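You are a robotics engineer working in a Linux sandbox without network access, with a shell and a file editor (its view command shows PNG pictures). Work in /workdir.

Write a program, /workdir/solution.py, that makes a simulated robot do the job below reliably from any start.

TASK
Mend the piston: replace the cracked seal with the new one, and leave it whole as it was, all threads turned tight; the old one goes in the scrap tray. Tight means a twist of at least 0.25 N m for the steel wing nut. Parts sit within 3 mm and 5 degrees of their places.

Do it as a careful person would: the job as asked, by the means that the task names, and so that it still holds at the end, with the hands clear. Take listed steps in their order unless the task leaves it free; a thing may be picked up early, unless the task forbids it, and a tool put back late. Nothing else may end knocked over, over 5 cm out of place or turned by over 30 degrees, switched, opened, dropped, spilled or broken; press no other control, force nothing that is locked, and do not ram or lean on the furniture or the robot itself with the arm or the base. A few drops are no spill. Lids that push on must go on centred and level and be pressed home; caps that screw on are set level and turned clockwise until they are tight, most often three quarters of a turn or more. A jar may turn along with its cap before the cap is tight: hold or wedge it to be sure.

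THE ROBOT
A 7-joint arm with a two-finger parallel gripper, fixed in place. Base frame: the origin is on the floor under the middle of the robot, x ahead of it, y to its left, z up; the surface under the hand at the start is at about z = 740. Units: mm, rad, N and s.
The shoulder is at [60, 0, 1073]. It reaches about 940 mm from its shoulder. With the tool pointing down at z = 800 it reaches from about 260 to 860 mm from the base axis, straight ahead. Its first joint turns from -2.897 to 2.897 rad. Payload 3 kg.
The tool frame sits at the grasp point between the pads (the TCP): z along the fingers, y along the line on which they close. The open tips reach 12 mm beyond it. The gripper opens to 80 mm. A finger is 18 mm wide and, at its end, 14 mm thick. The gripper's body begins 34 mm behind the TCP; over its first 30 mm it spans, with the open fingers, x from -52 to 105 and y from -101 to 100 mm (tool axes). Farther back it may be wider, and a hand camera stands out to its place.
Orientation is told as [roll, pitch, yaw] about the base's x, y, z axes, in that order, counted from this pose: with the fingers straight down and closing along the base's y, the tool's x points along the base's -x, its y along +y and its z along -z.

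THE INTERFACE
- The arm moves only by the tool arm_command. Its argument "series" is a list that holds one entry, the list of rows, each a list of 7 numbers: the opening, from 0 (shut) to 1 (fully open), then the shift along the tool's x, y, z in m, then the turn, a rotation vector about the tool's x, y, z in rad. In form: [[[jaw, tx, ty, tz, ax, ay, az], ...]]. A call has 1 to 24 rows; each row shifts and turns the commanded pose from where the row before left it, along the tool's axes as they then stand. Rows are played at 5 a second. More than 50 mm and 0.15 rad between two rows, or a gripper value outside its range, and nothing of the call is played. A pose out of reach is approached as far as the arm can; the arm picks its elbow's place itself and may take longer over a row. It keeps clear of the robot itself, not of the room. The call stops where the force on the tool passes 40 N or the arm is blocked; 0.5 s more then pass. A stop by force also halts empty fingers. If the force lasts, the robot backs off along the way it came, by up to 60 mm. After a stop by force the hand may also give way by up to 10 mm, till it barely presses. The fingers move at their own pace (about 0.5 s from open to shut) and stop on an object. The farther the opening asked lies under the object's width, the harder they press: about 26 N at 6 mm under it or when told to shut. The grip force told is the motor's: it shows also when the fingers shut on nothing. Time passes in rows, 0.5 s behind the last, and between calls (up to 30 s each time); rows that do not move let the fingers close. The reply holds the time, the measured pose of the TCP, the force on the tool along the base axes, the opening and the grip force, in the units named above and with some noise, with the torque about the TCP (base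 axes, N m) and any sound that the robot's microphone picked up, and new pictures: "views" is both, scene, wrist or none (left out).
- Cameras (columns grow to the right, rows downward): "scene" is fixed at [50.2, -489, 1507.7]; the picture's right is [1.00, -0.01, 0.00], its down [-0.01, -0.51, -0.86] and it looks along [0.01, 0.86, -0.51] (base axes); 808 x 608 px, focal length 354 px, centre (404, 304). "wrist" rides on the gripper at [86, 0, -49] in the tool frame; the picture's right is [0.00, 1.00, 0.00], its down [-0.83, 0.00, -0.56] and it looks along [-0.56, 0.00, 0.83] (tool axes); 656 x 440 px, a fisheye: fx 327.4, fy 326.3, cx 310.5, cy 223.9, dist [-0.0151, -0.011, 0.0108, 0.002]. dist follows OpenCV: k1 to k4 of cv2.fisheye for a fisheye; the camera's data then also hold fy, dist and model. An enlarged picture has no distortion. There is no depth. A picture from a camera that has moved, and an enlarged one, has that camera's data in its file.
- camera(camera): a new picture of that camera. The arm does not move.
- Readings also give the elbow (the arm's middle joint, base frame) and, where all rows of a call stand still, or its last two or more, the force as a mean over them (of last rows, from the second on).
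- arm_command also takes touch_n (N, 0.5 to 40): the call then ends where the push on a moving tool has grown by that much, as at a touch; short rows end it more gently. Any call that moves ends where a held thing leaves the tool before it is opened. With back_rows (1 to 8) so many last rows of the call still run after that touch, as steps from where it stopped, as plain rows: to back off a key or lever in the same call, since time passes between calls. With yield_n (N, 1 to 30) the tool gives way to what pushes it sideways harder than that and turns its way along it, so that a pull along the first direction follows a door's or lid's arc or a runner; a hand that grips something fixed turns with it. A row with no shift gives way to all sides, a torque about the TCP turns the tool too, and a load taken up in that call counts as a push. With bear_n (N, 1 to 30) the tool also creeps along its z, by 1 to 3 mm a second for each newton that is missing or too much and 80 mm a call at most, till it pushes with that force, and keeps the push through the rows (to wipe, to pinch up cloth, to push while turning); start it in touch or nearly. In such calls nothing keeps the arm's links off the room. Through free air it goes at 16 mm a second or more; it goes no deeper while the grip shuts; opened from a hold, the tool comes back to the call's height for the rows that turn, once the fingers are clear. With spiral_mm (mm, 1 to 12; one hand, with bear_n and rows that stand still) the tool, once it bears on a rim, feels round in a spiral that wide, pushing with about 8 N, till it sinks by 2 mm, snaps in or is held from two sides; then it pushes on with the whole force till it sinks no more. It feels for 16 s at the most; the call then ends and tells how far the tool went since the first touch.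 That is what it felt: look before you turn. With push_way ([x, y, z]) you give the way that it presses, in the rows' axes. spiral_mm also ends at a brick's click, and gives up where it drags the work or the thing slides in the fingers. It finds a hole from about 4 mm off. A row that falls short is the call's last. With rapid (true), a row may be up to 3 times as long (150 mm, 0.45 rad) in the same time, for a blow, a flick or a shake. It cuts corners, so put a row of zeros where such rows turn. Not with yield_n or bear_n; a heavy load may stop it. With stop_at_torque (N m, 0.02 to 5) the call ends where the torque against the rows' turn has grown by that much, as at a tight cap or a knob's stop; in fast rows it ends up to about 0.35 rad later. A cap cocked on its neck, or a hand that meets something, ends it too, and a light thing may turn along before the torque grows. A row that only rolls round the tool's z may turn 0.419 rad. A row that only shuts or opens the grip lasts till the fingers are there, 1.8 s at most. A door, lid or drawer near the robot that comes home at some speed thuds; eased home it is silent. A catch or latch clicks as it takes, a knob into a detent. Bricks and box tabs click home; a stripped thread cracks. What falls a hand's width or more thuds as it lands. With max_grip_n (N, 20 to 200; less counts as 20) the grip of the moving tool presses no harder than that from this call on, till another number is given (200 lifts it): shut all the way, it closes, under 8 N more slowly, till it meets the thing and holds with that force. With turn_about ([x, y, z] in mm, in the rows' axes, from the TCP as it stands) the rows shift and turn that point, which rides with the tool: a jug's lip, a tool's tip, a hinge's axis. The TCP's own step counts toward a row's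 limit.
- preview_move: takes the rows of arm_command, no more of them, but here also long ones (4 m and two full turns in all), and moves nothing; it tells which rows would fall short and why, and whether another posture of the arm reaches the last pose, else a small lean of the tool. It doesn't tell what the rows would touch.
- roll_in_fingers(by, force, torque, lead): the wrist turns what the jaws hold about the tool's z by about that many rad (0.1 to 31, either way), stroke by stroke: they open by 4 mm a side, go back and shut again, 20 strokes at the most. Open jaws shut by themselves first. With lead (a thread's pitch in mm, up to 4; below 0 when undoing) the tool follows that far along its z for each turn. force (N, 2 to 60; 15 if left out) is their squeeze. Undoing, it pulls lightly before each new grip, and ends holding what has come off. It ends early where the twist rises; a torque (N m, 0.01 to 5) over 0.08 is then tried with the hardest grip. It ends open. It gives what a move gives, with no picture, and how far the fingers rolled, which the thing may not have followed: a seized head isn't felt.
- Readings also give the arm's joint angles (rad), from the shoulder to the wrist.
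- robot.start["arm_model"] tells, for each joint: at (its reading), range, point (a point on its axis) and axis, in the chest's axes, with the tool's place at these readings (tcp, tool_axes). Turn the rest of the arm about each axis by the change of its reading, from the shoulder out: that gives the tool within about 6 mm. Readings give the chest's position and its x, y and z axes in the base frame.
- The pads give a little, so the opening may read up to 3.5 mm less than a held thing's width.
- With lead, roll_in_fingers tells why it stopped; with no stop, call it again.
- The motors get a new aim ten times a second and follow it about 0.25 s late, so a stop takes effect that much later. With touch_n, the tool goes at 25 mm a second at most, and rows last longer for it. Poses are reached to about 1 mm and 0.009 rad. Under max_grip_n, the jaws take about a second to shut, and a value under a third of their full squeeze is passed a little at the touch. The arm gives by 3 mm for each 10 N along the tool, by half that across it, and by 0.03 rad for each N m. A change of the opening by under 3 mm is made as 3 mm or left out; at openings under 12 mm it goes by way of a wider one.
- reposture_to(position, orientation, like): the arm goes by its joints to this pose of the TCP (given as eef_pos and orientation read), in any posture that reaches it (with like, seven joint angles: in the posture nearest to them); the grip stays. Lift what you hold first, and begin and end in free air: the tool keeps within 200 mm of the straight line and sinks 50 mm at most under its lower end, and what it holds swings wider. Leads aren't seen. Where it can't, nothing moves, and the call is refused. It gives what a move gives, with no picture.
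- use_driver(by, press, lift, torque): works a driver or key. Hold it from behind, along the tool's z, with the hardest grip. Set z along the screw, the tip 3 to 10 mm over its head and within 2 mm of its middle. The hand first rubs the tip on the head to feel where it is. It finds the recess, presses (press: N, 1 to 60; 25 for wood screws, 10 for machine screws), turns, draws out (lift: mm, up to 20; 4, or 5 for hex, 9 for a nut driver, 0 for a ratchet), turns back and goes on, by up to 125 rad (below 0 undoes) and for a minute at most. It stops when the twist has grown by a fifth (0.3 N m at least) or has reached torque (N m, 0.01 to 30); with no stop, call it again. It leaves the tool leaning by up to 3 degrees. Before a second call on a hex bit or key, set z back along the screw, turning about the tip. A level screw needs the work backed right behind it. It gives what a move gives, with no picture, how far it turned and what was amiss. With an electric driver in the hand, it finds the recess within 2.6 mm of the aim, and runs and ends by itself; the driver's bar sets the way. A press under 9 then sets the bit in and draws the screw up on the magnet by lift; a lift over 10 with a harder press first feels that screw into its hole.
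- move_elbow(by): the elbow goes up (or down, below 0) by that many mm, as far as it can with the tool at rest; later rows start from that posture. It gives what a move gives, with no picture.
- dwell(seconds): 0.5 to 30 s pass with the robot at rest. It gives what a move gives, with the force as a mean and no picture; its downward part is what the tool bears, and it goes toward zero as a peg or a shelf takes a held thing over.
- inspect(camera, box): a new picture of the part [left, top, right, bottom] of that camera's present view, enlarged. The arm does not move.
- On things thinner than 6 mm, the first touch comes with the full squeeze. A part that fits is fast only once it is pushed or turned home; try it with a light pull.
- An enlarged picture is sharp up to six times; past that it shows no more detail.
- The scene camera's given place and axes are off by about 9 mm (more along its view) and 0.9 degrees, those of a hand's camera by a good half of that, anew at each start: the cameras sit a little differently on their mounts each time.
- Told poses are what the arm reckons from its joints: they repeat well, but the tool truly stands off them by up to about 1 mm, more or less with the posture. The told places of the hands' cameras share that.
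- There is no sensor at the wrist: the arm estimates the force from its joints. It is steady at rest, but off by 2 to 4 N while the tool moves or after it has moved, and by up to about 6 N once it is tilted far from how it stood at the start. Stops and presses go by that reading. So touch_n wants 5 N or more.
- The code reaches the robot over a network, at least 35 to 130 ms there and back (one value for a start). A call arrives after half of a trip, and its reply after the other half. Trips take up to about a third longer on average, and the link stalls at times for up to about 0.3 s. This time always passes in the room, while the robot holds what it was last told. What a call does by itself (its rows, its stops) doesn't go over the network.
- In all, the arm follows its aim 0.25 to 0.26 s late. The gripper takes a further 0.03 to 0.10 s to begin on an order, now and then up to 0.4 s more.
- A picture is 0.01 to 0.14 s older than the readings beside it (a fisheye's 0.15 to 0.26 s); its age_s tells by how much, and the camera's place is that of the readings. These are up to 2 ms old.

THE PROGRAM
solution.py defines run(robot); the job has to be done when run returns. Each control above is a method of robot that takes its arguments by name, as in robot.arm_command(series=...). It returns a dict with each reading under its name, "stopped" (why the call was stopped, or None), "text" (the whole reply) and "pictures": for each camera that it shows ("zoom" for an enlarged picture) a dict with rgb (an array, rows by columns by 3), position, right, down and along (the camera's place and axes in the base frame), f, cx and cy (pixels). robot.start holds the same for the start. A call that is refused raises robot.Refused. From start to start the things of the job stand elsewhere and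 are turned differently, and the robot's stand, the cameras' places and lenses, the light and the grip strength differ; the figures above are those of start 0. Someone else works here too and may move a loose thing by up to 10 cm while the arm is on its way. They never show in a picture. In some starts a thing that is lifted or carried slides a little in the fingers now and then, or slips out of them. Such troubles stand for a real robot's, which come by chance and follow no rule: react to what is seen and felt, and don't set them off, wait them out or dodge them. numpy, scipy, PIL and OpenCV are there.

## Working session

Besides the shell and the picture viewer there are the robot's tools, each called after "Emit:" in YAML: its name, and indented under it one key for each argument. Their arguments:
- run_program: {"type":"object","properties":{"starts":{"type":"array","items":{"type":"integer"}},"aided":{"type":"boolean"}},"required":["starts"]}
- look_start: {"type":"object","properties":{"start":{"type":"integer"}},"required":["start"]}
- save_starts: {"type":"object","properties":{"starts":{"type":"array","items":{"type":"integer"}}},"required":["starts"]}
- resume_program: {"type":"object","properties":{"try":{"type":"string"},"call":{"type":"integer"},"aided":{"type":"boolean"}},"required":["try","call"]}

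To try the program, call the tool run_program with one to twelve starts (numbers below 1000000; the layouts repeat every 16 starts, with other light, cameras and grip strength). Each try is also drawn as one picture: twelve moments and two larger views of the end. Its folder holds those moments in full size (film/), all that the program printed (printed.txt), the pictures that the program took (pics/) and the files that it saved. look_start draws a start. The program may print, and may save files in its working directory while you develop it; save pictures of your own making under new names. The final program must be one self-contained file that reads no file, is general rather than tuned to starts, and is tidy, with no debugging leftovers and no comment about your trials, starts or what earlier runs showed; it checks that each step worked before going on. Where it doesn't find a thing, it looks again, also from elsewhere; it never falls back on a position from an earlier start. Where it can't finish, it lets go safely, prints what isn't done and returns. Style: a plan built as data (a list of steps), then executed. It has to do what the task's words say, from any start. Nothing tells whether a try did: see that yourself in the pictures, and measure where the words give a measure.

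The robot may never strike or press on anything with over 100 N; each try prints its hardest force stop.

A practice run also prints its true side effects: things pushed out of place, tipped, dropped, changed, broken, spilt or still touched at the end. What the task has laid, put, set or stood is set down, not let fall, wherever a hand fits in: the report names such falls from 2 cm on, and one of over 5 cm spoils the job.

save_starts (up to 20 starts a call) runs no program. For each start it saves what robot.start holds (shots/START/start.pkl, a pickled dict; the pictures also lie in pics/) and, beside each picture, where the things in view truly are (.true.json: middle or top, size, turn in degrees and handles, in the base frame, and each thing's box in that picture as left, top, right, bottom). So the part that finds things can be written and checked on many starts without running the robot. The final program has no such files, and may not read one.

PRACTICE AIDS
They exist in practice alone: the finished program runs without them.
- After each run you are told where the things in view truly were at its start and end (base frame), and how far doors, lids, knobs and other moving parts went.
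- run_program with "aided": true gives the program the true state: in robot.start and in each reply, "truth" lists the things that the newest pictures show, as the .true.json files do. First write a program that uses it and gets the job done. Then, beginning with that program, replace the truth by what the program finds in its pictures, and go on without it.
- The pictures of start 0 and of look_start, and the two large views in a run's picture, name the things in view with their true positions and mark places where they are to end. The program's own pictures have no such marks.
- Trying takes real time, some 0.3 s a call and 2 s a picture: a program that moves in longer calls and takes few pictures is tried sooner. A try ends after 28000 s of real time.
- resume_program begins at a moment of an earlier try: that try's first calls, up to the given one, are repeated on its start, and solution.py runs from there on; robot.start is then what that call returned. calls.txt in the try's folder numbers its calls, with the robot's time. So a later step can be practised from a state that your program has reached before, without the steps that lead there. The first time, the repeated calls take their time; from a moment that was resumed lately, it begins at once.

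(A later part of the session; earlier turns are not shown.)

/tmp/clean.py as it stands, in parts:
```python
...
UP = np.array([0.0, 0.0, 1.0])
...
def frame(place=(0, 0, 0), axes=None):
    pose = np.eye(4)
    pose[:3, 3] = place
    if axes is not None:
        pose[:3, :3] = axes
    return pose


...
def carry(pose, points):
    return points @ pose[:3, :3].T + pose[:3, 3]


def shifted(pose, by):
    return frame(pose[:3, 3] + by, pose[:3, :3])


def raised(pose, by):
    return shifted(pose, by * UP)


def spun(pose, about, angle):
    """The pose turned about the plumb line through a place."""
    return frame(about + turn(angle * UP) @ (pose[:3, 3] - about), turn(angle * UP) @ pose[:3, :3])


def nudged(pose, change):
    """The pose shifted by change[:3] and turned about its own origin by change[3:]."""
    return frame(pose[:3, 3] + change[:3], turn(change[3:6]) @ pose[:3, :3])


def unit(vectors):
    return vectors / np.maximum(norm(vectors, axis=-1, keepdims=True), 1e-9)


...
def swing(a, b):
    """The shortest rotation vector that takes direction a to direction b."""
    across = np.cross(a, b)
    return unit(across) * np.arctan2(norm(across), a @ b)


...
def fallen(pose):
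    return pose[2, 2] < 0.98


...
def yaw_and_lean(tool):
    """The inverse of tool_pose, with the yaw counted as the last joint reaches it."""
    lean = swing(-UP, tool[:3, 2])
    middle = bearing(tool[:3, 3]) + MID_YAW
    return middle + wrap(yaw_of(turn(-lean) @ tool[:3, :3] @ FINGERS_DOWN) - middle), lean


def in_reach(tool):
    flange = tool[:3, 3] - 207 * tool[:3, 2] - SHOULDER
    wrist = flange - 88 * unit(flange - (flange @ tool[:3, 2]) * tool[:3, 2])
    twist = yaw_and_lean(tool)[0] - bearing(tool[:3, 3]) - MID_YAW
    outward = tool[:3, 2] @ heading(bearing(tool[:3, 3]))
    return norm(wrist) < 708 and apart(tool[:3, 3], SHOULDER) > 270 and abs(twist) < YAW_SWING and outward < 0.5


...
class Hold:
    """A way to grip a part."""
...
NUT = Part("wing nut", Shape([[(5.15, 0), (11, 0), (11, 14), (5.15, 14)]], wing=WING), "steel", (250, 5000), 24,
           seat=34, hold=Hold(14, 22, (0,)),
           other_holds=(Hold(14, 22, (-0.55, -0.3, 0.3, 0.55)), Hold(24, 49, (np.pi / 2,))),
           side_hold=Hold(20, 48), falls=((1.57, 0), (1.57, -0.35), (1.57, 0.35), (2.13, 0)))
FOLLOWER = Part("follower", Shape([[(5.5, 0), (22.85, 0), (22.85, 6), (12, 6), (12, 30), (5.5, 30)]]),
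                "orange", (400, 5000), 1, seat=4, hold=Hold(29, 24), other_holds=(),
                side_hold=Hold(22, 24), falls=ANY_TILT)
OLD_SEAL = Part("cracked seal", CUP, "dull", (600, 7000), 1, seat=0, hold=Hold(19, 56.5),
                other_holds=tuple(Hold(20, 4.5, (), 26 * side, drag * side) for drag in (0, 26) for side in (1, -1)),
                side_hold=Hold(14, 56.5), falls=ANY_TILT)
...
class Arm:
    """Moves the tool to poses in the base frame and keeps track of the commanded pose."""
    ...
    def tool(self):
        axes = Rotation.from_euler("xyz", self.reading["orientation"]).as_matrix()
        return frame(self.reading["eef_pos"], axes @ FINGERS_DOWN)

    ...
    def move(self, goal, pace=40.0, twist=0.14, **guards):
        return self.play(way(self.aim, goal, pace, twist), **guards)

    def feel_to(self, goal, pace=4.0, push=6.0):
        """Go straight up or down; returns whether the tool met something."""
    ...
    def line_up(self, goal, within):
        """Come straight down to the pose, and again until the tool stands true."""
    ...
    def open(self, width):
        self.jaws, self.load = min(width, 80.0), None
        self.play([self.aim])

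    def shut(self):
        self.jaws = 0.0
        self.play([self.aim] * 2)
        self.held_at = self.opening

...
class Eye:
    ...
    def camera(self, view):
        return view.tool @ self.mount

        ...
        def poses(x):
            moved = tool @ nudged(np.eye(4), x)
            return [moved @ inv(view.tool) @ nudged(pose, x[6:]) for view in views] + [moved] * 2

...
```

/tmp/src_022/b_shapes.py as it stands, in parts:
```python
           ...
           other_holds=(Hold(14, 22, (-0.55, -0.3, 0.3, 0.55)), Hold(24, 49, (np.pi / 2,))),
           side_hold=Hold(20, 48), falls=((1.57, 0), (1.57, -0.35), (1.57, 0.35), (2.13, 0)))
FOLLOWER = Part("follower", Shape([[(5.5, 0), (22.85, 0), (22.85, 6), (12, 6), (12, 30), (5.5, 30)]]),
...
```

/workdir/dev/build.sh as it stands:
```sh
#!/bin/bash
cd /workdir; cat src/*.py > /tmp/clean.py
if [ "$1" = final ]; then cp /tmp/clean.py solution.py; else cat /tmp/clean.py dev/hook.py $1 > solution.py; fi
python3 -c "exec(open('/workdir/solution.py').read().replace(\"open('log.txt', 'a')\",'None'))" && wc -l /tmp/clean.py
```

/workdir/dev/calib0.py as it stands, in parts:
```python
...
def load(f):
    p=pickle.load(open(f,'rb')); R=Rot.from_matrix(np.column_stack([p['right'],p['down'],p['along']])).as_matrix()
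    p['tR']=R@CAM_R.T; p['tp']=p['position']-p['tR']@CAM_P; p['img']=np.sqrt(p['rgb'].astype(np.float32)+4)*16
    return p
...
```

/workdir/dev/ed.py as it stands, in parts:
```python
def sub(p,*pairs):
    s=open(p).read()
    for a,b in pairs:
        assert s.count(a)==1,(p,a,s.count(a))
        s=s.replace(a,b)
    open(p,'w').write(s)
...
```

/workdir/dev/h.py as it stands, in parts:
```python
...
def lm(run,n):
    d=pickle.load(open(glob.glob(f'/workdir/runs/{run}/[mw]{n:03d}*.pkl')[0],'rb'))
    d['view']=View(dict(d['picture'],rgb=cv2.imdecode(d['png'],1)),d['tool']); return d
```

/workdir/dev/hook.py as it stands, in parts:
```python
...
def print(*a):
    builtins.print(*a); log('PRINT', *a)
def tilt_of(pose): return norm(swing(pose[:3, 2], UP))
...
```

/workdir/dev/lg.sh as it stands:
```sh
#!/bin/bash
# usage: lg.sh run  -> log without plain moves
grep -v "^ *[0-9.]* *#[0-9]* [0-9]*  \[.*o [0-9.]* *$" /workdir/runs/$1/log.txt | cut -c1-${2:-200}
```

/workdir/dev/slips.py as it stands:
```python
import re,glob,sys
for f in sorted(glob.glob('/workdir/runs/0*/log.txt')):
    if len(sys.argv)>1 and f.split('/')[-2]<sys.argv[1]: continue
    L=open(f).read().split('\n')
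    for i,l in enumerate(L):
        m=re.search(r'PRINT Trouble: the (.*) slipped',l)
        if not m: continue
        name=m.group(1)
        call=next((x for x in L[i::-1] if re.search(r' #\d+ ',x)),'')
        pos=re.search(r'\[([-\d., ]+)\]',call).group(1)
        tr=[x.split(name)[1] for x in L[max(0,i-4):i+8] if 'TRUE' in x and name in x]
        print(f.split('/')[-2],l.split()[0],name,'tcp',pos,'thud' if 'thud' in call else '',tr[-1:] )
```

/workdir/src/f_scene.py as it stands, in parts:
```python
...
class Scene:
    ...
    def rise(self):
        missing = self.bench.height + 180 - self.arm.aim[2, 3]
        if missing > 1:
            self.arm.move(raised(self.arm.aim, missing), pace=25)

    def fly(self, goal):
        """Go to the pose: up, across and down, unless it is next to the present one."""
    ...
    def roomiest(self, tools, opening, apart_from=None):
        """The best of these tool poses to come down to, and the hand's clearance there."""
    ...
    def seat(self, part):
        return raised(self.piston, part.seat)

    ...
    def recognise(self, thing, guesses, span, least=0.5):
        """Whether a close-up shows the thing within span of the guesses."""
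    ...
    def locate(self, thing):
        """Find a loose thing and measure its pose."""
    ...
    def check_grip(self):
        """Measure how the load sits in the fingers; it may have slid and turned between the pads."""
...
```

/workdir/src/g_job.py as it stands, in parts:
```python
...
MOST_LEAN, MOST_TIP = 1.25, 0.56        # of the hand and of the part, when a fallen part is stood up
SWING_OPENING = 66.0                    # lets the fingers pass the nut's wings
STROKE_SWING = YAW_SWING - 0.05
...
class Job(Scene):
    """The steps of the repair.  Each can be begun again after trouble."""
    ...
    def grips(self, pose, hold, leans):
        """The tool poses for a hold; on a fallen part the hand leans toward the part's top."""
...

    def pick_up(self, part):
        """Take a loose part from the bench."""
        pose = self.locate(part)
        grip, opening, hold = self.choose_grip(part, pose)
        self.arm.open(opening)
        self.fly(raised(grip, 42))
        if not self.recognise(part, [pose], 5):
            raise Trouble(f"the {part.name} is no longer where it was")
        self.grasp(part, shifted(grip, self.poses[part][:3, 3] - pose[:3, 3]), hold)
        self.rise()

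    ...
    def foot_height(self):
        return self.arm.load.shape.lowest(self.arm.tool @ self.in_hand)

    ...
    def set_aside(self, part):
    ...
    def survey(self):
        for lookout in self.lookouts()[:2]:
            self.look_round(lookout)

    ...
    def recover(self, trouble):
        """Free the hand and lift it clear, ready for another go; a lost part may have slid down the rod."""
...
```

```bash
cd /workdir && python3 dev/slips.py 019 | cut -c1-170; dev/lg.sh 022_start106 160 | awk '$1>=172 && $1<=345' | grep "TRUE\|PRINT\|#\|check_grip" | head -70
```

```text
021_start10 200.9 wing nut tcp 644.7, 62.9, 859.7  [' [649.0, 24.0, 749.0] 11.0 122']
021_start10 328.9 wing nut tcp 449.9, 194.2, 920.0 thud [' [460.0, 115.0, 749.0] -157.0 122']
021_start10 531.3 wing nut tcp 648.5, 59.9, 819.8  [' [670.0, 38.0, 750.0] 56.0 90']
021_start10 653.4 wing nut tcp 646.1, 63.6, 819.5  [' [599.0, 69.0, 749.0] -108.0 122']
021_start10 737.5 follower tcp 675.0, 114.4, 934.8 thud [' [677.0, 154.0, 755.0] -53.0 0']
021_start10 790.2 cracked seal tcp 523.1, 457.7, 920.7 thud [' [547.0, 425.0, 764.0] -3.0 38']
022_start106 177.0 wing nut tcp 696.4, 138.5, 934.3 thud [' [651.0, 31.0, 749.0] -39.0 122']
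022_start106 213.6 wing nut tcp 648.0, 28.1, 840.1  [' [649.0, 27.0, 749.0] -38.0 122']
022_start106 237.9 wing nut tcp 647.2, 24.2, 920.6 thud [' [641.0, 6.0, 750.0] -35.0 90']
022_start106 260.3 wing nut tcp 644.2, 9.8, 796.2  [' [621.0, -7.0, 754.0] 51.0 0']
022_start106 481.3 wing nut tcp 588.5, 146.3, 920.1 thud [' [565.0, 116.0, 754.0] -2.0 0']
022_start112 206.5 wing nut tcp 585.1, 247.4, 937.9 thud [' [594.0, 282.0, 754.0] -166.0 0']
 172.7   check_grip [-0.37 -0.08 13.06] axis [   -0.09    -1.36 -1000.  ]
 172.7       TRUE steel wing nut [651.0, 31.0, 749.0] -39.0 122
 172.7       #120 9  [696.4, 138.5, 934.3] [0.004, -0.002, -0.143] F [0.5, 0.2, -0.3] Tz -0.08 o 0.0 ['heard: thud', 'stopped in row 7: the held thing left the 
 177.0 PRINT Trouble: the wing nut slipped out of the fingers.
 208.4       #142 9 {'touch_n': 8} [648.3, 27.8, 755.4] [-0.002, -0.379, 0.904] F [0.0, -0.6, 1.5] Tz 0.02 o 74.6 
 210.8       TRUE steel wing nut [651.0, 31.0, 749.0] -39.0 121
 212.4       TRUE steel wing nut [649.0, 27.0, 749.0] -38.0 122
 212.4       #144 7  [648.0, 28.1, 840.1] [-0.002, -0.379, 0.902] F [1.0, 0.8, 0.0] Tz -0.17 o 0.0 ['stopped in row 4: the held thing left the tool; the command
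 213.6 PRINT Trouble: the wing nut slipped out of the fingers.
 232.2       #158 9 {'touch_n': 8} [647.9, 24.2, 754.7] [0.0, -0.377, 0.902] F [0.7, 0.9, 1.6] Tz 0.09 o 73.8 
 234.6       TRUE steel wing nut [650.0, 27.0, 750.0] -37.0 119
 235.7       TRUE steel wing nut [641.0, 6.0, 750.0] -36.0 91
 235.7       #160 7  [647.2, 24.2, 920.6] [-0.007, -0.382, 0.906] F [0.2, -2.0, 0.6] Tz -0.13 o 0.0 ['heard: thud', 'stopped in row 7: the held thing left the t
 237.9 PRINT Trouble: the wing nut slipped out of the fingers.
 237.9       TRUE steel wing nut [641.0, 6.0, 750.0] -35.0 90
 255.7       #173 8 {'touch_n': 8} [643.9, 10.2, 755.1] [0.004, 0.496, 0.962] F [-0.7, -1.6, 2.0] Tz -0.02 o 74.4 
 259.5       TRUE steel wing nut [608.0, 0.0, 758.0] 59.0 43
 259.5       #175 7  [644.2, 9.8, 796.2] [-0.005, 0.494, 0.96] F [2.3, -0.4, -0.4] Tz -0.25 o 0.0 ['stopped in row 2: the held thing left the tool; the commande
 260.3 PRINT Trouble: the wing nut slipped out of the fingers.
 260.3       TRUE steel wing nut [621.0, -7.0, 754.0] 51.0 0
 275.9       #188 8 {'touch_n': 8} [621.3, -6.9, 753.9] [0.002, 0.002, 0.901] F [0.7, -0.9, 1.1] Tz 0.13 o 43.9 
 278.2       TRUE steel wing nut [621.0, -7.0, 754.0] 51.0 1
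 279.3       TRUE steel wing nut [621.0, -7.0, 921.0] 51.0 1
 281.3       TRUE steel wing nut [621.0, -7.0, 920.0] 51.0 1
 282.4   check_grip [ 0.32 -0.03 13.85] axis [  -1.49  -16.43 -999.86]
 282.4       TRUE steel wing nut [540.0, 81.0, 939.0] 3.0 1
 286.5       TRUE steel wing nut [540.0, 80.0, 939.0] 3.0 1
 287.5       TRUE steel wing nut [541.0, 81.0, 793.0] 3.0 0
 289.5       TRUE steel wing nut [540.0, 81.0, 793.0] 3.0 0
 290.6   check_grip [ 0.24 -0.1  14.33] axis [  -2.92   -7.4  -999.97]
 290.6       TRUE steel wing nut [541.0, 81.0, 754.0] 3.0 0
 290.6       #199 11 {'touch_n': 6.0} [540.9, 81.0, 754.3] [-0.014, -0.002, 0.166] F [2.3, -0.2, 0.6] Tz 0.09 o 21.1 ['stopped in row 11: the force on the tool 
 295.9       TRUE steel wing nut [540.0, 83.0, 754.0] 4.0 0
 308.9       #212 9 {'touch_n': 8} [658.4, 303.1, 848.3] [0.0, -0.002, 0.47] F [0.0, 0.5, 0.3] Tz 0.16 o 46.0 
 311.2       TRUE backing plate [658.0, 304.0, 813.0] -42.0 0
 311.2       TRUE brass follower [658.0, 303.0, 835.0] -41.0 0
 311.2       TRUE cracked seal [658.0, 304.0, 825.0] -42.0 0
 312.4       TRUE brass follower [658.0, 303.0, 886.0] -41.0 0
 312.4       #214 13 {'touch_n': 15} [657.6, 303.1, 898.9] [0.0, -0.002, 0.47] F [0.7, 0.9, -2.1] Tz -0.25 o 22.1 
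 315.6       TRUE brass follower [658.0, 303.0, 907.0] -41.0 0
 317.5   check_grip [-0.06 -0.1  28.57] axis [   -0.54    -0.12 -1000.  ]
 317.5       TRUE brass follower [452.0, 199.0, 927.0] -41.0 0
 321.6       TRUE brass follower [452.0, 199.0, 795.0] -41.0 0
 323.6       TRUE brass follower [452.0, 199.0, 796.0] -41.0 0
 324.7   check_grip [-0.04 -0.08 28.59] axis [   -0.87    -0.7  -1000.  ]
 324.7       TRUE brass follower [453.0, 199.0, 755.0] -41.0 0
 324.7       #224 11 {'touch_n': 6.0} [452.9, 199.3, 768.5] [0.0, -0.002, 0.471] F [0.7, -0.4, 0.8] Tz 0.18 o 22.1 ['stopped in row 11: the force on the tool ch
 341.4       #237 8 {'touch_n': 8} [658.1, 302.9, 834.5] [0.0, -0.002, 0.469] F [-0.4, -0.1, 0.8] Tz 0.09 o 78.5 
 343.6       TRUE backing plate [658.0, 303.0, 813.0] -41.0 0
 343.6       TRUE cracked seal [658.0, 303.0, 826.0] -43.0 0
 344.7       TRUE cracked seal [658.0, 304.0, 880.0] -43.0 0
 344.7       #239 14 {'touch_n': 15} [658.1, 303.7, 888.6] [0.0, -0.003, 0.469] F [0.3, 0.6, -2.2] Tz -0.28 o 55.4 
```

```bash
cd /workdir && grep -n "#13[6-9]\|#14[0-2]\|match 03[0-9]" runs/022_start106/log.txt | cut -c1-150; python3 - <<'EOF'
exec(open('/workdir/dev/h.py').read())
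d=lm('022_start106',27)
n=sorted(glob.glob('runs/022_start106/m03[0-9]_nut.pkl'))[0]; d=pickle.load(open(n,'rb'))
open('dev/x_state.py','w').write(f'''
def resumed(robot, stack, nut):
    robot.start=dict(robot.start); robot.start['pictures']=robot.camera(camera='wrist')['pictures']
    job=Job(Arm(robot))
    job.eye.mount=np.array({(inv(d['tool'])@d['camera']).round(6).tolist()})
    job.piston=np.array({d['piston'].round(6).tolist()}); job.bench.height=job.piston[2,3]-76
    job.stack=stack; job.poses.update({{p:job.seat(p) for p in stack}}); job.poses[NUT]=frame(nut)
    job.rise(); job.survey()
    return job
''')
print(d['piston'][:3,3])
EOF
cat > dev/x_lie0.py <<'EOF'
def _run(robot):
    job=resumed(robot,[OLD_SEAL,FOLLOWER],[651,31,740]); arm=job.arm
    for lean,height in ((-.38,15),(-.38,15),(-.38,12),(-.38,17.5),(-.25,15),(-.25,17.5),(0,17.5),(-.38,15),(-.38,20)):
        try:
            pose=job.locate(NUT); hold=Hold(height,48)
            grip,room=job.roomiest(job.grips(pose,hold,[lean]),74,NUT)
            if grip is None: print('no grip'); break
            arm.open(74); job.fly(raised(grip,42)); job.recognise(NUT,[pose],5)
            grip=shifted(grip,(job.poses[NUT][:3,3]-pose[:3,3])*[1,1,0]); pose=job.poses[NUT]
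            arm.line_up(raised(grip,12),within=.7)
            hit=arm.feel_to(raised(grip,-6),pace=1.5,push=5); z=arm.tool[2,3]-job.bench.height; f=arm.reading['wrist_force'][2]
            arm.shut(); low=arm.aim; o=arm.opening
            arm.load,job.in_hand=NUT,inv(arm.tool)@pose
            print('lean',lean,'h',height,'tilt %.0f roll %.2f'%(np.degrees(tilt_of(pose)),pose[2,0]),'hit',hit,'z %.1f'%z,'F',f,'o',o)
            job.rise(); job.check_grip(); a=job.in_hand
            up=arm.aim; arm.move(nudged(up,np.r_[0,0,0,.8*up[:3,1]]) ); arm.move(up); job.check_grip(); b=job.in_hand
            print('   tip in hand',carry(a,17.5*UP),carry(b,17.5*UP),a[:3,2],b[:3,2])
            arm.move(raised(low,20),pace=25); arm.move(raised(low,1),pace=4); arm.open(74); job.rise()
        except Trouble as e:
            print('  ',e); job.recover(e)
EOF
cat dev/x_state.py dev/x_lie0.py > dev/x_lie.py; dev/build.sh dev/x_lie.py
```

```text
155: 187.6   match 030_nut [742.15 166.11 757.34] yaw -49.0 tilt 123.2 share 0.23 moved [45.75 13.63  6.23] cpu 2.9
160: 195.3   match 032_nut [651.61  39.34 740.49] yaw 165.2 tilt 0.0 share 0.17 moved [-17.67  -2.05   0.35] cpu 1.1
161: 195.3   match 033_nut [658.73  40.71 755.65] yaw -37.9 tilt 121.4 share 0.73 moved [-10.56 -14.66   4.54] cpu 3.1
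164: 200.9       #136 9  [648.6, 26.7, 920.6] [-0.002, -0.377, 0.906] F [-1.4, 0.6, 2.1] Tz -0.06 o 74.6 
165: 203.3       #137 5  [647.6, 26.9, 797.2] [-0.002, -0.379, 0.904] F [1.2, 0.4, 1.1] Tz -0.05 o 74.6 
166: 205.9   match 034_nut [658.79  41.6  756.18] yaw -38.8 tilt 121.5 share 0.75 moved [0.06 0.89 0.54] cpu 0.5
168: 205.9       #140 1  [647.8, 28.0, 796.9] [-0.002, -0.377, 0.904] F [1.4, -0.2, 1.2] Tz 0.01 o 74.6 
169: 207.3       #141 3  [647.8, 28.0, 786.8] [0.0, -0.377, 0.904] F [0.5, -0.5, 2.0] Tz 0.11 o 74.6 
170: 208.4       #142 9 {'touch_n': 8} [648.3, 27.8, 755.4] [-0.002, -0.379, 0.904] F [0.0, -0.6, 1.5] Tz 0.02 o 74.6 
182: 219.4   match 035_nut [649.34  35.29 741.24] yaw 165.6 tilt 0.0 share 0.21 moved [1.34 7.19 1.1 ] cpu 1.1
183: 219.4   match 036_nut [656.76  36.88 755.37] yaw -37.4 tilt 121.4 share 0.65 moved [ 8.76 -5.2   4.26] cpu 2.7
188: 229.7   match 037_nut [657.74  37.85 755.73] yaw -38.0 tilt 121.4 share 0.69 moved [0.99 0.98 0.36] cpu 0.5
204: 242.3   match 038_nut [640.12  20.33 740.05] yaw 121.0 tilt 0.0 share 0.20 moved [-7.08 -3.87 -0.09] cpu 1.1
205: 242.3   match 039_nut [632.87  -5.84 750.14] yaw 145.5 tilt 89.1 share 0.68 moved [-14.33 -44.01  -0.97] cpu 3.1
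[657.3  304.31 816.14]
1398 /tmp/clean.py
```

Emit:
resume_program:
  try: "022_start106"
  call: 136
  aided: true

```text
start 106: the program ran to its end; ended at 492 s after 201 calls; force stops 1, the hardest at 40 N; side effects: none; picture: runs/023_start106/film.png
truly, at the start (base frame, mm): backing plate middle [658.0, 304.0, 813.0], turned -45.0 degrees; new seal middle [597.0, 223.0, 749.0], turned 56.0 degrees; brass follower middle [658.0, 304.0, 835.0], turned -45.0 degrees; steel wing nut middle [658.0, 304.0, 864.0], turned -45.0 degrees; cracked seal middle [658.0, 304.0, 825.0], turned -45.0 degrees; scrap tray top [488.0, 488.0, 744.0], turned -45.0 degrees; scrap tray middle [488.0, 488.0, 754.0], turned -45.0 degrees
truly, at the end (base frame, mm): backing plate middle [658.0, 304.0, 813.0], turned -45.0 degrees; new seal middle [597.0, 223.0, 749.0], turned 56.0 degrees; brass follower middle [658.0, 304.0, 835.0], turned -45.0 degrees; steel wing nut middle [538.0, 38.0, 754.0], turned -21.0 degrees; cracked seal middle [658.0, 304.0, 825.0], turned -45.0 degrees; scrap tray top [488.0, 488.0, 744.0], turned -45.0 degrees
lean -0.38 h 15 tilt 122 roll -0.05 hit True z 14.6 F 0.9 o 48.9
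   the wing nut slipped out of the fingers
lean -0.38 h 15 tilt 122 roll -0.01 hit True z 14.5 F 2.7 o 48.9
   the wing nut slipped out of the fingers
lean -0.38 h 12 tilt 0 roll 0.00 hit True z 14.6 F 0.7 o 20.0
   tip in hand [-2.03 -0.2  -2.1 ] [-2.23 -0.16  1.4 ] [-0.37  0.01 -0.93] [-0.41  0.02 -0.91]
lean -0.38 h 17.5 tilt 0 roll 0.00 hit True z 14.6 F -0.6 o 20.0
   tip in hand [-0.5  -0.16 -3.01] [-1.13 -0.21 -2.57] [-0.38  0.01 -0.93] [-0.38  0.02 -0.93]
lean -0.25 h 15 tilt 0 roll 0.00 hit True z 14.1 F 1.3 o 0.0
   the wing nut is not clear in the fingers
lean -0.25 h 17.5 tilt 0 roll 0.00 hit True z 14.1 F -0.2 o 20.8
   tip in hand [-0.99 -0.04 -3.73] [-1.4  -0.09 -3.42] [-0.25  0.   -0.97] [-0.25  0.01 -0.97]
   the arm fell short of its aim (stopped in row 1: the force on the tool passed its limit at 40 N (the readings are from after the stop); the commanded pose is now the measured one)
lean -0.38 h 15 tilt 0 roll 0.00 hit True z 14.8 F 1.0 o 20.8
   tip in hand [-0.64 -0.04 -3.09] [-0.9  -0.04 -2.97] [-0.38  0.01 -0.93] [-0.37  0.01 -0.93]
lean -0.38 h 20 tilt 0 roll 0.00 hit True z 14.4 F 2.3 o 20.8
   tip in hand [-1.11 -0.06 -2.85] [-1.3  -0.23 -2.59] [-0.37  0.01 -0.93] [-0.37  0.01 -0.93]
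```

```bash
cd /workdir && grep -B7 "PRINT.*slipped" runs/023_start106/log.txt | cut -c1-220; for r in 021_start10 021_start14 021_start13 022_start106 022_start107 020_start4; do echo $r $(grep -o " o [24][0-9]\.[0-9] " runs/$r/log.txt | sort | uniq -c | sort -rn | head -6 | tr -d '\n'); done
```

```text
 227.9       #20 3  [650.8, 30.9, 766.0] [0.002, -0.382, 0.894] F [0.5, 1.3, 0.3] Tz 0.13 o 74.6 
 229.0       #21 12 {'touch_n': 5} [650.6, 31.4, 754.7] [0.002, -0.381, 0.894] F [0.9, 0.2, 0.9] Tz 0.19 o 74.6 ['stopped in row 10: the force on the tool changed by as much as was asked; the commanded pose now lies on t
 231.6       TRUE steel wing nut [651.0, 31.0, 749.0] -38.0 121
 231.6       #22 2  [650.7, 31.0, 754.7] [-0.003, -0.375, 0.902] F [1.6, 1.2, 0.6] Tz 0.11 o 48.9 
 232.9 PRINT lean -0.38 h 15 tilt 122 roll -0.05 hit True z 14.6 F 0.9 o 48.9
 232.9       TRUE steel wing nut [648.0, 28.0, 749.0] -35.0 122
 232.9       #23 7  [650.1, 31.4, 839.8] [-0.009, -0.376, 0.901] F [-0.4, -0.2, -0.6] Tz -0.21 o 0.0 ['stopped in row 4: the held thing left the tool; the commanded pose is now the measured one']
 234.0 PRINT    the wing nut slipped out of the fingers
--
 251.9       #36 3  [647.7, 28.7, 765.8] [0.0, -0.379, 0.958] F [0.0, -1.3, 2.0] Tz 0.14 o 74.4 
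 253.0       #37 12 {'touch_n': 5} [647.2, 27.5, 754.6] [0.0, -0.377, 0.956] F [-0.7, 0.5, 2.7] Tz 0.06 o 74.4 ['stopped in row 10: the force on the tool changed by as much as was asked; the commanded pose now lies on th
 255.6       TRUE steel wing nut [648.0, 28.0, 749.0] -35.0 121
 255.6       #38 2  [647.1, 27.6, 754.6] [0.0, -0.377, 0.958] F [-0.7, 0.6, 1.9] Tz 0.05 o 48.9 
 256.8 PRINT lean -0.38 h 15 tilt 122 roll -0.01 hit True z 14.5 F 2.7 o 48.9
 256.8       TRUE steel wing nut [616.0, -11.0, 755.0] -46.0 3
 256.8       #39 7  [647.3, 28.3, 920.0] [0.0, -0.375, 0.958] F [1.2, 0.6, -0.6] Tz -0.09 o 0.0 ['heard: thud', 'stopped in row 7: the held thing left the tool; the commanded pose is now the measured one']
 259.0 PRINT    the wing nut slipped out of the fingers
021_start10 138 o 24.8 32 o 21.2 17 o 49.0 13 o 46.1 10 o 46.4 7 o 48.6
021_start14 70 o 21.1 18 o 48.5 17 o 23.4 9 o 46.2 8 o 43.2 7 o 45.9
021_start13 76 o 21.1 18 o 48.8 18 o 45.9 12 o 21.8 6 o 48.5 6 o 42.9
022_start106 67 o 21.3 18 o 22.1 14 o 25.0 12 o 46.0 12 o 43.9 5 o 45.8
022_start107 68 o 21.3 14 o 23.5 11 o 46.5 5 o 45.9 5 o 43.4 4 o 21.6
020_start4 71 o 21.1 19 o 23.5 17 o 46.2 10 o 43.5 6 o 48.6 6 o 43.9
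```

```bash
cd /workdir && grep -B9 "PRINT Trouble" runs/021_start13/log.txt | grep "match\|#\|TRUE" | cut -c1-170; python3 - <<'EOF'
exec(open('/workdir/dev/h.py').read())
n=sorted(glob.glob('runs/021_start13/m03[0-9]_nut.pkl'))[0]; d=pickle.load(open(n,'rb'))
open('dev/x_state.py','w').write(f'''
def resumed(robot, stack, nut):
    robot.start=dict(robot.start); robot.start['pictures']=robot.camera(camera='wrist')['pictures']
    job=Job(Arm(robot))
    job.eye.mount=np.array({(inv(d['tool'])@d['camera']).round(6).tolist()})
    job.piston=np.array({d['piston'].round(6).tolist()}); job.bench.height=job.piston[2,3]-76
    job.stack=stack; job.poses.update({{p:job.seat(p) for p in stack}}); job.poses[NUT]=frame(nut)
    job.rise(); job.survey()
    return job
''')
EOF
```

```text
 235.4       #162 14  [603.8, -359.4, 920.2] [-0.003, -0.386, 0.949] F [0.0, 0.2, -0.1] Tz -0.03 o 73.6 
 238.8       #163 5  [604.8, -359.2, 797.0] [-0.005, -0.386, 0.949] F [-0.2, 0.6, -1.0] Tz 0.16 o 73.6 
 241.6   match 035_nut [ 615.24 -341.89  750.12] yaw -35.9 tilt 89.7 share 0.80 moved [-0.4   0.92  1.82] cpu 0.3
 241.6       #166 1  [603.7, -358.0, 798.6] [-0.003, -0.386, 0.949] F [0.3, -0.3, -1.3] Tz 0.1 o 73.6 
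 242.7       #167 3  [603.9, -358.2, 788.4] [-0.003, -0.386, 0.949] F [-0.5, -0.9, 0.7] Tz 0.19 o 73.6 
 243.9       #168 9 {'touch_n': 8} [604.0, -358.7, 756.4] [-0.002, -0.377, 0.958] F [-0.8, 0.0, -0.9] Tz 0.09 o 73.6 
 246.3       TRUE steel wing nut [624.0, -345.0, 750.0] -18.0 105
 246.3       #169 2  [604.1, -358.8, 756.9] [-0.002, -0.377, 0.958] F [-0.8, -0.5, -0.4] Tz 0.05 o 0.0 
 260.0       #177 17  [623.1, -347.7, 920.3] [0.002, -0.377, 1.337] F [0.9, -0.1, -1.0] Tz 0.01 o 73.6 
 263.9       #178 5  [623.4, -347.9, 797.0] [0.003, -0.377, 1.335] F [-1.0, 0.4, 2.0] Tz -0.01 o 73.6 
 266.6   match 038_nut [ 626.7  -326.06  750.26] yaw -13.2 tilt 90.1 share 0.82 moved [-0.89  1.76  2.85] cpu 0.3
 266.6       #181 1  [622.4, -345.5, 800.0] [0.004, -0.377, 1.334] F [-0.3, -1.1, 1.1] Tz -0.04 o 73.6 
 267.8       #182 3  [622.0, -345.4, 789.6] [0.004, -0.377, 1.334] F [0.2, 0.4, 1.7] Tz 0.22 o 73.6 
 269.0       #183 9 {'touch_n': 8} [621.9, -345.8, 757.7] [-0.002, -0.384, 1.335] F [-0.5, -1.2, 0.5] Tz 0.14 o 73.6 
 271.4       TRUE steel wing nut [619.0, -341.0, 754.0] -14.0 88
 271.4       #184 2  [623.9, -347.4, 764.8] [0.002, -0.382, 1.332] F [0.6, -0.8, 13.6] Tz 0.17 o 31.4 
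```

```bash
cd /workdir && python3 - <<'EOF'
exec(open('dev/ed.py').read())
sub('src/g_job.py',("shifted(grip, self.poses[part][:3, 3] - pose[:3, 3]), hold)","shifted(grip, (self.poses[part] - pose)[:3, 3] * [1, 1, 0]), hold)"))
sub('src/b_shapes.py',("side_hold=Hold(20, 48)","side_hold=Hold(16, 48)"))
sub('src/h_plan.py',("goes=8","goes=12"))
sub('dev/hook.py',("goes=8","goes=12"))
EOF
cat > dev/x_lie0.py <<'EOF'
def _run(robot):
    job=resumed(robot,[OLD_SEAL,FOLLOWER],[608,-352,740]); arm=job.arm
    for k in range(9):
        try:
            job.pick_up(NUT); pose=job.poses[NUT]; job.check_grip()
            print('tilt %.0f roll %.2f'%(np.degrees(tilt_of(pose)),pose[2,0]),'lean',yaw_and_lean(arm.aim)[1],'o',arm.opening,'tip in hand',carry(job.in_hand,17.5*UP),job.in_hand[:3,2])
            now=arm.tool@job.in_hand
            goal=spun(arm.tool,now[:3,3],(-1)**(k//4)*0.7)
            if not in_reach(goal): goal=arm.tool
            arm.move(goal); down=job.bench.height+2.5-job.foot_height()
            arm.move(raised(arm.aim,down+20),pace=25); arm.feel_to(raised(arm.aim,-20)); job.poses[NUT]=arm.tool@job.in_hand; arm.open(74); job.rise()
        except Trouble as e:
            print('  ',e); job.recover(e)
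    job.set_aside(NUT)
EOF
cat dev/x_state.py dev/x_lie0.py > dev/x_lie.py; dev/build.sh dev/x_lie.py
```

```text
1398 /tmp/clean.py
```

Emit:
resume_program:
  try: "021_start13"
  call: 162
  aided: true

```text
start 13: the program ran to its end; ended at 547 s after 206 calls; force stops 0; side effects: none; picture: runs/024_start13/film.png
truly, at the start (base frame, mm): backing plate middle [780.0, -200.0, 813.0], turned -90.0 degrees; new seal middle [849.0, -250.0, 749.0], turned -27.0 degrees; brass follower middle [780.0, -200.0, 835.0], turned -90.0 degrees; steel wing nut middle [780.0, -200.0, 864.0], turned -90.0 degrees; cracked seal middle [780.0, -200.0, 825.0], turned -90.0 degrees; scrap tray top [790.0, 50.0, 744.0], turned -90.0 degrees
truly, at the end (base frame, mm): backing plate middle [780.0, -200.0, 813.0], turned -90.0 degrees; new seal middle [849.0, -250.0, 749.0], turned -27.0 degrees; brass follower middle [780.0, -200.0, 835.0], turned -90.0 degrees; steel wing nut middle [604.0, -35.0, 754.0], turned 177.0 degrees; cracked seal middle [780.0, -200.0, 825.0], turned -90.0 degrees; scrap tray top [790.0, 50.0, 744.0], turned -90.0 degrees; scrap tray middle [790.0, 50.0, 754.0], turned -90.0 degrees
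   the wing nut slipped out of the fingers
   the fingers did not get hold of the wing nut
tilt 0 roll 0.00 lean [ 0. -0.  0.] o 21.1 tip in hand [ 0.14 -0.12 -4.91] [-0. -0. -1.]
tilt 0 roll 0.00 lean [ 0. -0.  0.] o 21.1 tip in hand [ 0.39 -0.09 -4.76] [-0.  0. -1.]
tilt 0 roll 0.00 lean [ 0. -0.  0.] o 21.1 tip in hand [ 0.1  -0.07 -4.19] [-0.01  0.   -1.  ]
tilt 0 roll 0.00 lean [ 0. -0.  0.] o 21.1 tip in hand [ 0.73 -0.13 -4.42] [-0.01 -0.01 -1.  ]
tilt 0 roll 0.00 lean [ 0. -0.  0.] o 21.1 tip in hand [-0.21 -0.2  -3.42] [-0.   -0.01 -1.  ]
tilt 0 roll 0.00 lean [ 0. -0.  0.] o 21.1 tip in hand [-1.04 -0.31 -3.63] [-0.   -0.02 -1.  ]
tilt 0 roll 0.00 lean [ 0. -0.  0.] o 21.1 tip in hand [-0.73 -0.13 -4.2 ] [-0.  0. -1.]
```

```bash
cd /workdir; awk '/PRINT tilt/{exit} 1' runs/024_start13/log.txt | grep -v "wide\|spots" | tail -62 | cut -c1-210
```

```text
 246.8   roomiest [ 608.   -352.    920.28] [-0.57  0.   -0.    0.  ] room 22.0
 246.8       #8 7  [608.0, -351.8, 920.0] [0.0, 0.002, -0.574] F [-1.1, -0.2, -0.6] Tz -0.01 o 73.6 
 250.3   match 003_nut [ 589.86 -344.28  738.4 ] yaw 144.4 tilt 0.0 share 0.20 moved [-18.14   7.72  -1.87] cpu 1.2
 250.3   match 004_nut [ 615.04 -342.31  748.96] yaw -35.3 tilt 90.2 share 0.73 moved [ 7.04 -4.29 -2.3 ] cpu 3.1
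 250.3   roomiest [ 605.82 -355.39  754.3 ] [ 0.96  0.31 -0.22  0.  ] room 22.0
 250.3       #12 1  [607.9, -351.9, 920.2] [0.002, 0.0, -0.574] F [-1.1, 0.0, -0.7] Tz -0.02 o 73.6 
 255.6       #13 14  [606.0, -356.2, 920.5] [0.004, -0.38, 0.958] F [-0.3, -0.9, -1.2] Tz 0.18 o 73.6 
 259.0       TRUE scrap tray [790.0, 50.0, 754.0] -90.0 0
 259.0       #14 5  [605.7, -355.4, 796.5] [0.002, -0.381, 0.956] F [-0.3, 1.5, 0.2] Tz 0.06 o 73.6 
 261.7   match 005_nut [ 615.22 -342.12  750.06] yaw -36.1 tilt 89.9 share 0.80 moved [0.18 0.19 1.1 ] cpu 0.5
 261.7 grasp wing nut  
 261.7       #17 1  [605.6, -355.4, 796.7] [0.002, -0.381, 0.955] F [-0.3, 1.2, 0.3] Tz 0.05 o 73.6 
 263.0       #18 3  [606.4, -355.8, 786.4] [0.002, -0.381, 0.955] F [0.1, -0.3, -0.8] Tz 0.12 o 73.6 
 264.2       #19 9 {'touch_n': 8} [605.9, -355.0, 755.6] [0.002, -0.381, 0.956] F [-0.6, 0.4, 1.3] Tz 0.11 o 73.6 
 266.6       TRUE steel wing nut [607.0, -354.0, 751.0] -35.0 90
 266.6       #20 2  [605.8, -354.9, 756.0] [0.003, -0.378, 0.955] F [-0.9, 0.1, 4.2] Tz 0.04 o 45.9 
 268.2       TRUE steel wing nut [600.0, -350.0, 750.0] -46.0 90
 268.2       #21 7  [605.1, -354.6, 795.9] [-0.005, -0.377, 0.957] F [-0.2, -0.9, -0.3] Tz 0.05 o 0.0 ['stopped in row 2: the held thing left the tool; the commanded pose is now the measured one']
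 269.2 PRINT    the wing nut slipped out of the fingers
 269.2 recover 
 269.2       #22 1  [605.1, -354.5, 795.9] [-0.005, -0.377, 0.957] F [-0.2, -1.3, -0.4] Tz 0.03 o 25.2 
 270.2       #23 5  [604.6, -353.7, 920.3] [-0.005, -0.377, 0.957] F [-0.2, -0.6, -1.0] Tz 0.04 o 25.2 
 271.7 pick_up wing nut
 271.7   roomiest [ 605.1  -354.6   920.28] [-0.58  0.   -0.    0.  ] room 22.0
 271.7       #24 14  [605.2, -354.4, 920.1] [-0.002, 0.002, -0.583] F [-1.2, -1.7, -0.2] Tz 0.0 o 25.2 
 276.2   match 006_nut [ 591.44 -356.12  740.56] yaw 50.7 tilt 0.0 share 0.16 moved [-13.66  -1.52   0.28] cpu 1.2
 276.2   match 007_nut [ 610.32 -340.58  748.29] yaw -45.8 tilt 89.6 share 0.61 moved [ 5.22  0.05 -2.96] cpu 3.2
 276.2   roomiest [ 598.84 -351.72  754.3 ] [ 0.77  0.26 -0.27  0.  ] room 22.0
 276.2       #28 1  [605.1, -354.3, 920.0] [0.0, 0.002, -0.578] F [-1.2, -1.7, 0.0] Tz -0.01 o 74.4 
 281.9       #29 13  [598.9, -351.8, 920.2] [0.003, -0.381, 0.775] F [-0.6, -1.0, 0.9] Tz -0.15 o 74.4 
 285.1       #30 5  [599.4, -352.2, 795.8] [0.005, -0.382, 0.771] F [0.8, -0.1, -0.1] Tz -0.06 o 74.4 
 287.7   match 008_nut [ 610.43 -340.16  749.88] yaw -46.6 tilt 89.8 share 0.81 moved [0.11 0.42 1.59] cpu 0.5
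 287.7 grasp wing nut  
 287.7       #33 1  [599.2, -351.9, 795.8] [0.005, -0.381, 0.771] F [0.6, -0.2, -0.1] Tz -0.06 o 74.4 
 289.1       #34 3  [599.1, -351.3, 785.4] [0.005, -0.381, 0.771] F [-0.5, -0.6, 1.5] Tz -0.07 o 74.4 
 290.3       #35 8 {'touch_n': 8} [599.2, -351.2, 754.6] [-0.004, -0.382, 0.773] F [0.5, -0.1, 1.7] Tz 0.07 o 74.4 
 292.5       TRUE steel wing nut [617.0, -335.0, 757.0] 44.0 23
 292.5       #36 2  [599.2, -351.7, 754.6] [-0.002, -0.381, 0.764] F [0.1, -0.5, 0.5] Tz 0.0 o 3.3 
 293.9 PRINT    the fingers did not get hold of the wing nut
 293.9 recover 
 293.9       TRUE steel wing nut [621.0, -330.0, 754.0] 43.0 0
 293.9       #37 1  [599.2, -351.6, 754.6] [-0.002, -0.381, 0.764] F [0.2, -0.3, 0.4] Tz 0.0 o 28.5 
 294.8       #38 7  [598.2, -350.6, 920.4] [-0.005, -0.379, 0.771] F [-0.5, 0.3, 0.0] Tz 0.01 o 28.5 
 296.8 pick_up wing nut
 296.8   roomiest [ 610.43 -340.16  920.28] [-0.55  0.   -0.    0.  ] room 22.0
 296.8       #39 13  [610.5, -339.2, 920.4] [-0.005, -0.005, -0.56] F [-0.6, 0.3, -0.5] Tz -0.07 o 28.5 
 301.1   match 009_nut [ 621.42 -330.23  738.86] yaw 43.2 tilt 0.0 share 0.69 moved [10.99  9.93 -1.42] cpu 1.2
 301.1   roomiest [ 621.42 -330.23  752.86] [ 0.75  0.   -0.    0.  ] room 22.0
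 301.1       #42 1  [610.1, -339.5, 920.5] [-0.005, -0.005, -0.557] F [-0.8, -0.1, -0.2] Tz -0.1 o 44.4 
 303.5       #43 10  [621.2, -329.8, 920.7] [-0.005, 0.002, 0.757] F [-0.7, -1.7, -0.6] Tz 0.16 o 44.4 
 306.1       #44 6  [621.2, -330.4, 795.7] [-0.005, 0.0, 0.754] F [-1.0, -0.9, 0.7] Tz 0.04 o 44.4 
 308.9   match 010_nut [ 621.35 -329.92  740.12] yaw 43.2 tilt 0.0 share 0.87 moved [-0.07  0.31  1.26] cpu 0.5
 308.9 grasp wing nut  
 308.9       #47 1  [621.0, -330.3, 795.5] [-0.005, 0.0, 0.754] F [-1.1, -0.9, 0.5] Tz 0.04 o 44.4 
 310.3       #48 3  [621.3, -330.1, 785.1] [-0.005, 0.0, 0.754] F [-0.9, -1.0, 0.6] Tz 0.15 o 44.4 
 311.5       #49 9 {'touch_n': 8} [621.0, -329.7, 753.0] [-0.003, 0.0, 0.754] F [-2.1, -1.3, -0.5] Tz 0.07 o 44.4 
 313.8       #50 2  [620.9, -329.7, 752.9] [-0.003, 0.0, 0.754] F [-2.0, -1.5, -0.7] Tz 0.06 o 21.1 
 315.0       TRUE steel wing nut [621.0, -330.0, 922.0] 43.0 0
 315.0       #51 7  [620.7, -330.1, 920.2] [0.0, 0.002, 0.752] F [-2.4, -1.1, -0.3] Tz -0.13 o 21.1 
 317.0       TRUE steel wing nut [621.0, -330.0, 921.0] 43.0 0
 318.1   match 011_nut [ 0.2  -0.12 12.59] yaw 179.7 tilt 179.8 share 0.88 moved [ 7.56 -0.12  2.14] cpu 2.1
 318.1   check_grip [ 0.2  -0.12 12.59] axis [  -3.37   -0.27 -999.99]
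```

```bash
cd /workdir && python3 - <<'EOF'
exec(open('dev/ed.py').read())
sub('src/g_job.py',('''    def pick_up(self, part):
        """Take a loose part from the bench."""
        pose = self.locate(part)
''','''    def level_wings(self, pose):
        """Press both wings of the fallen nut down; resting on one, it would roll out of the grip."""
        press, room = self.roomiest(self.grips(pose, OVER_WINGS, [0]), OVER_WINGS.width, apart_from=NUT)
        if room > 1.5:
            self.arm.open(OVER_WINGS.width)
            self.fly(raised(press, 35))
            self.arm.feel_to(raised(press, 5), push=8)
            self.rise()

    def pick_up(self, part):
        """Take a loose part from the bench."""
        pose = self.locate(part)
        if part is NUT and abs(pose[2, 0]) > 0.2:
            self.level_wings(pose)
            pose = self.locate(part)
'''),
("SWING_OPENING = 66.0 ","OVER_WINGS = Hold(31, 30)               # a fingertip over each wing of the fallen nut\nSWING_OPENING = 66.0 "))
sub('src/b_shapes.py',("side_hold=Hold(16, 48)","side_hold=Hold(18, 48)"))
EOF
cat > dev/x_lie0.py <<'EOF'
def _run(robot):
    job=resumed(robot,[OLD_SEAL,FOLLOWER],[608,-352,740]); arm=job.arm
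    for k in range(7):
        try:
            job.pick_up(NUT); pose=job.poses[NUT]; job.check_grip()
            print('tilt %.0f roll %.2f'%(np.degrees(tilt_of(pose)),pose[2,0]),'lean',yaw_and_lean(arm.aim)[1],'o',arm.opening,'tip in hand',carry(job.in_hand,17.5*UP),job.in_hand[:3,2])
            now=arm.tool@job.in_hand
            goal=nudged(arm.tool,np.r_[0,0,0,swing(now[:3,2],unit(now[:3,2]*[1,1,0]))]) if fallen(now) else arm.tool
            goal=nudged(goal,np.r_[0,0,0,(-1)**k*.25*unit(now[:3,2]*[1,1,0])])
            g2=spun(goal,now[:3,3],(-1)**(k//3)*0.9)
            arm.move(g2 if in_reach(g2) else goal); down=job.bench.height+4-job.foot_height()
            arm.move(raised(arm.aim,down+30),pace=25); arm.feel_to(raised(arm.aim,-30)); job.poses[NUT]=arm.tool@job.in_hand; arm.open(arm.opening+8); job.rise()
        except Trouble as e:
            print('  ',e); job.recover(e)
    job.set_aside(NUT)
EOF
cat dev/x_state.py dev/x_lie0.py > dev/x_lie.py; dev/build.sh dev/x_lie.py
```

```text
1411 /tmp/clean.py
```

Emit:
resume_program:
  try: "021_start13"
  call: 162
  aided: true

```text
start 13: the program ran to its end; ended at 702 s after 258 calls; force stops 0; side effects: none; picture: runs/025_start13/film.png
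truly, at the start (base frame, mm): backing plate middle [780.0, -200.0, 813.0], turned -90.0 degrees; new seal middle [849.0, -250.0, 749.0], turned -27.0 degrees; brass follower middle [780.0, -200.0, 835.0], turned -90.0 degrees; steel wing nut middle [780.0, -200.0, 864.0], turned -90.0 degrees; cracked seal middle [780.0, -200.0, 825.0], turned -90.0 degrees; scrap tray top [790.0, 50.0, 744.0], turned -90.0 degrees
truly, at the end (base frame, mm): backing plate middle [780.0, -200.0, 813.0], turned -90.0 degrees; new seal middle [849.0, -250.0, 749.0], turned -27.0 degrees; brass follower middle [780.0, -200.0, 835.0], turned -90.0 degrees; steel wing nut middle [619.0, -33.0, 754.0], turned -76.0 degrees; cracked seal middle [780.0, -200.0, 825.0], turned -90.0 degrees
tilt 122 roll -0.04 lean [ 0.3  -0.23  0.  ] o 48.8 tip in hand [ 1.44 -0.15  6.97] [ 0.99 -0.01  0.16]
tilt 121 roll -0.01 lean [ 0.37  0.08 -0.  ] o 48.8 tip in hand [3.21 0.01 6.45] [0.99 0.01 0.17]
tilt 121 roll 0.02 lean [ 0.16  0.34 -0.  ] o 48.8 tip in hand [ 2.06 -0.11  6.91] [ 0.99 -0.01  0.16]
tilt 121 roll 0.02 lean [ 0.16  0.34 -0.  ] o 48.8 tip in hand [ 2.84 -0.12  6.35] [ 0.99 -0.02  0.16]
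tilt 121 roll -0.01 lean [ 0.37  0.09 -0.  ] o 48.8 tip in hand [ 2.07 -0.04  6.69] [ 0.99 -0.01  0.16]
tilt 122 roll -0.03 lean [ 0.3  -0.24  0.  ] o 48.8 tip in hand [2.49 0.   7.1 ] [ 0.98 -0.01  0.17]
tilt 122 roll -0.04 lean [ 0.01 -0.38  0.  ] o 48.8 tip in hand [ 1.06 -0.09  6.59] [ 0.99 -0.02  0.13]
```

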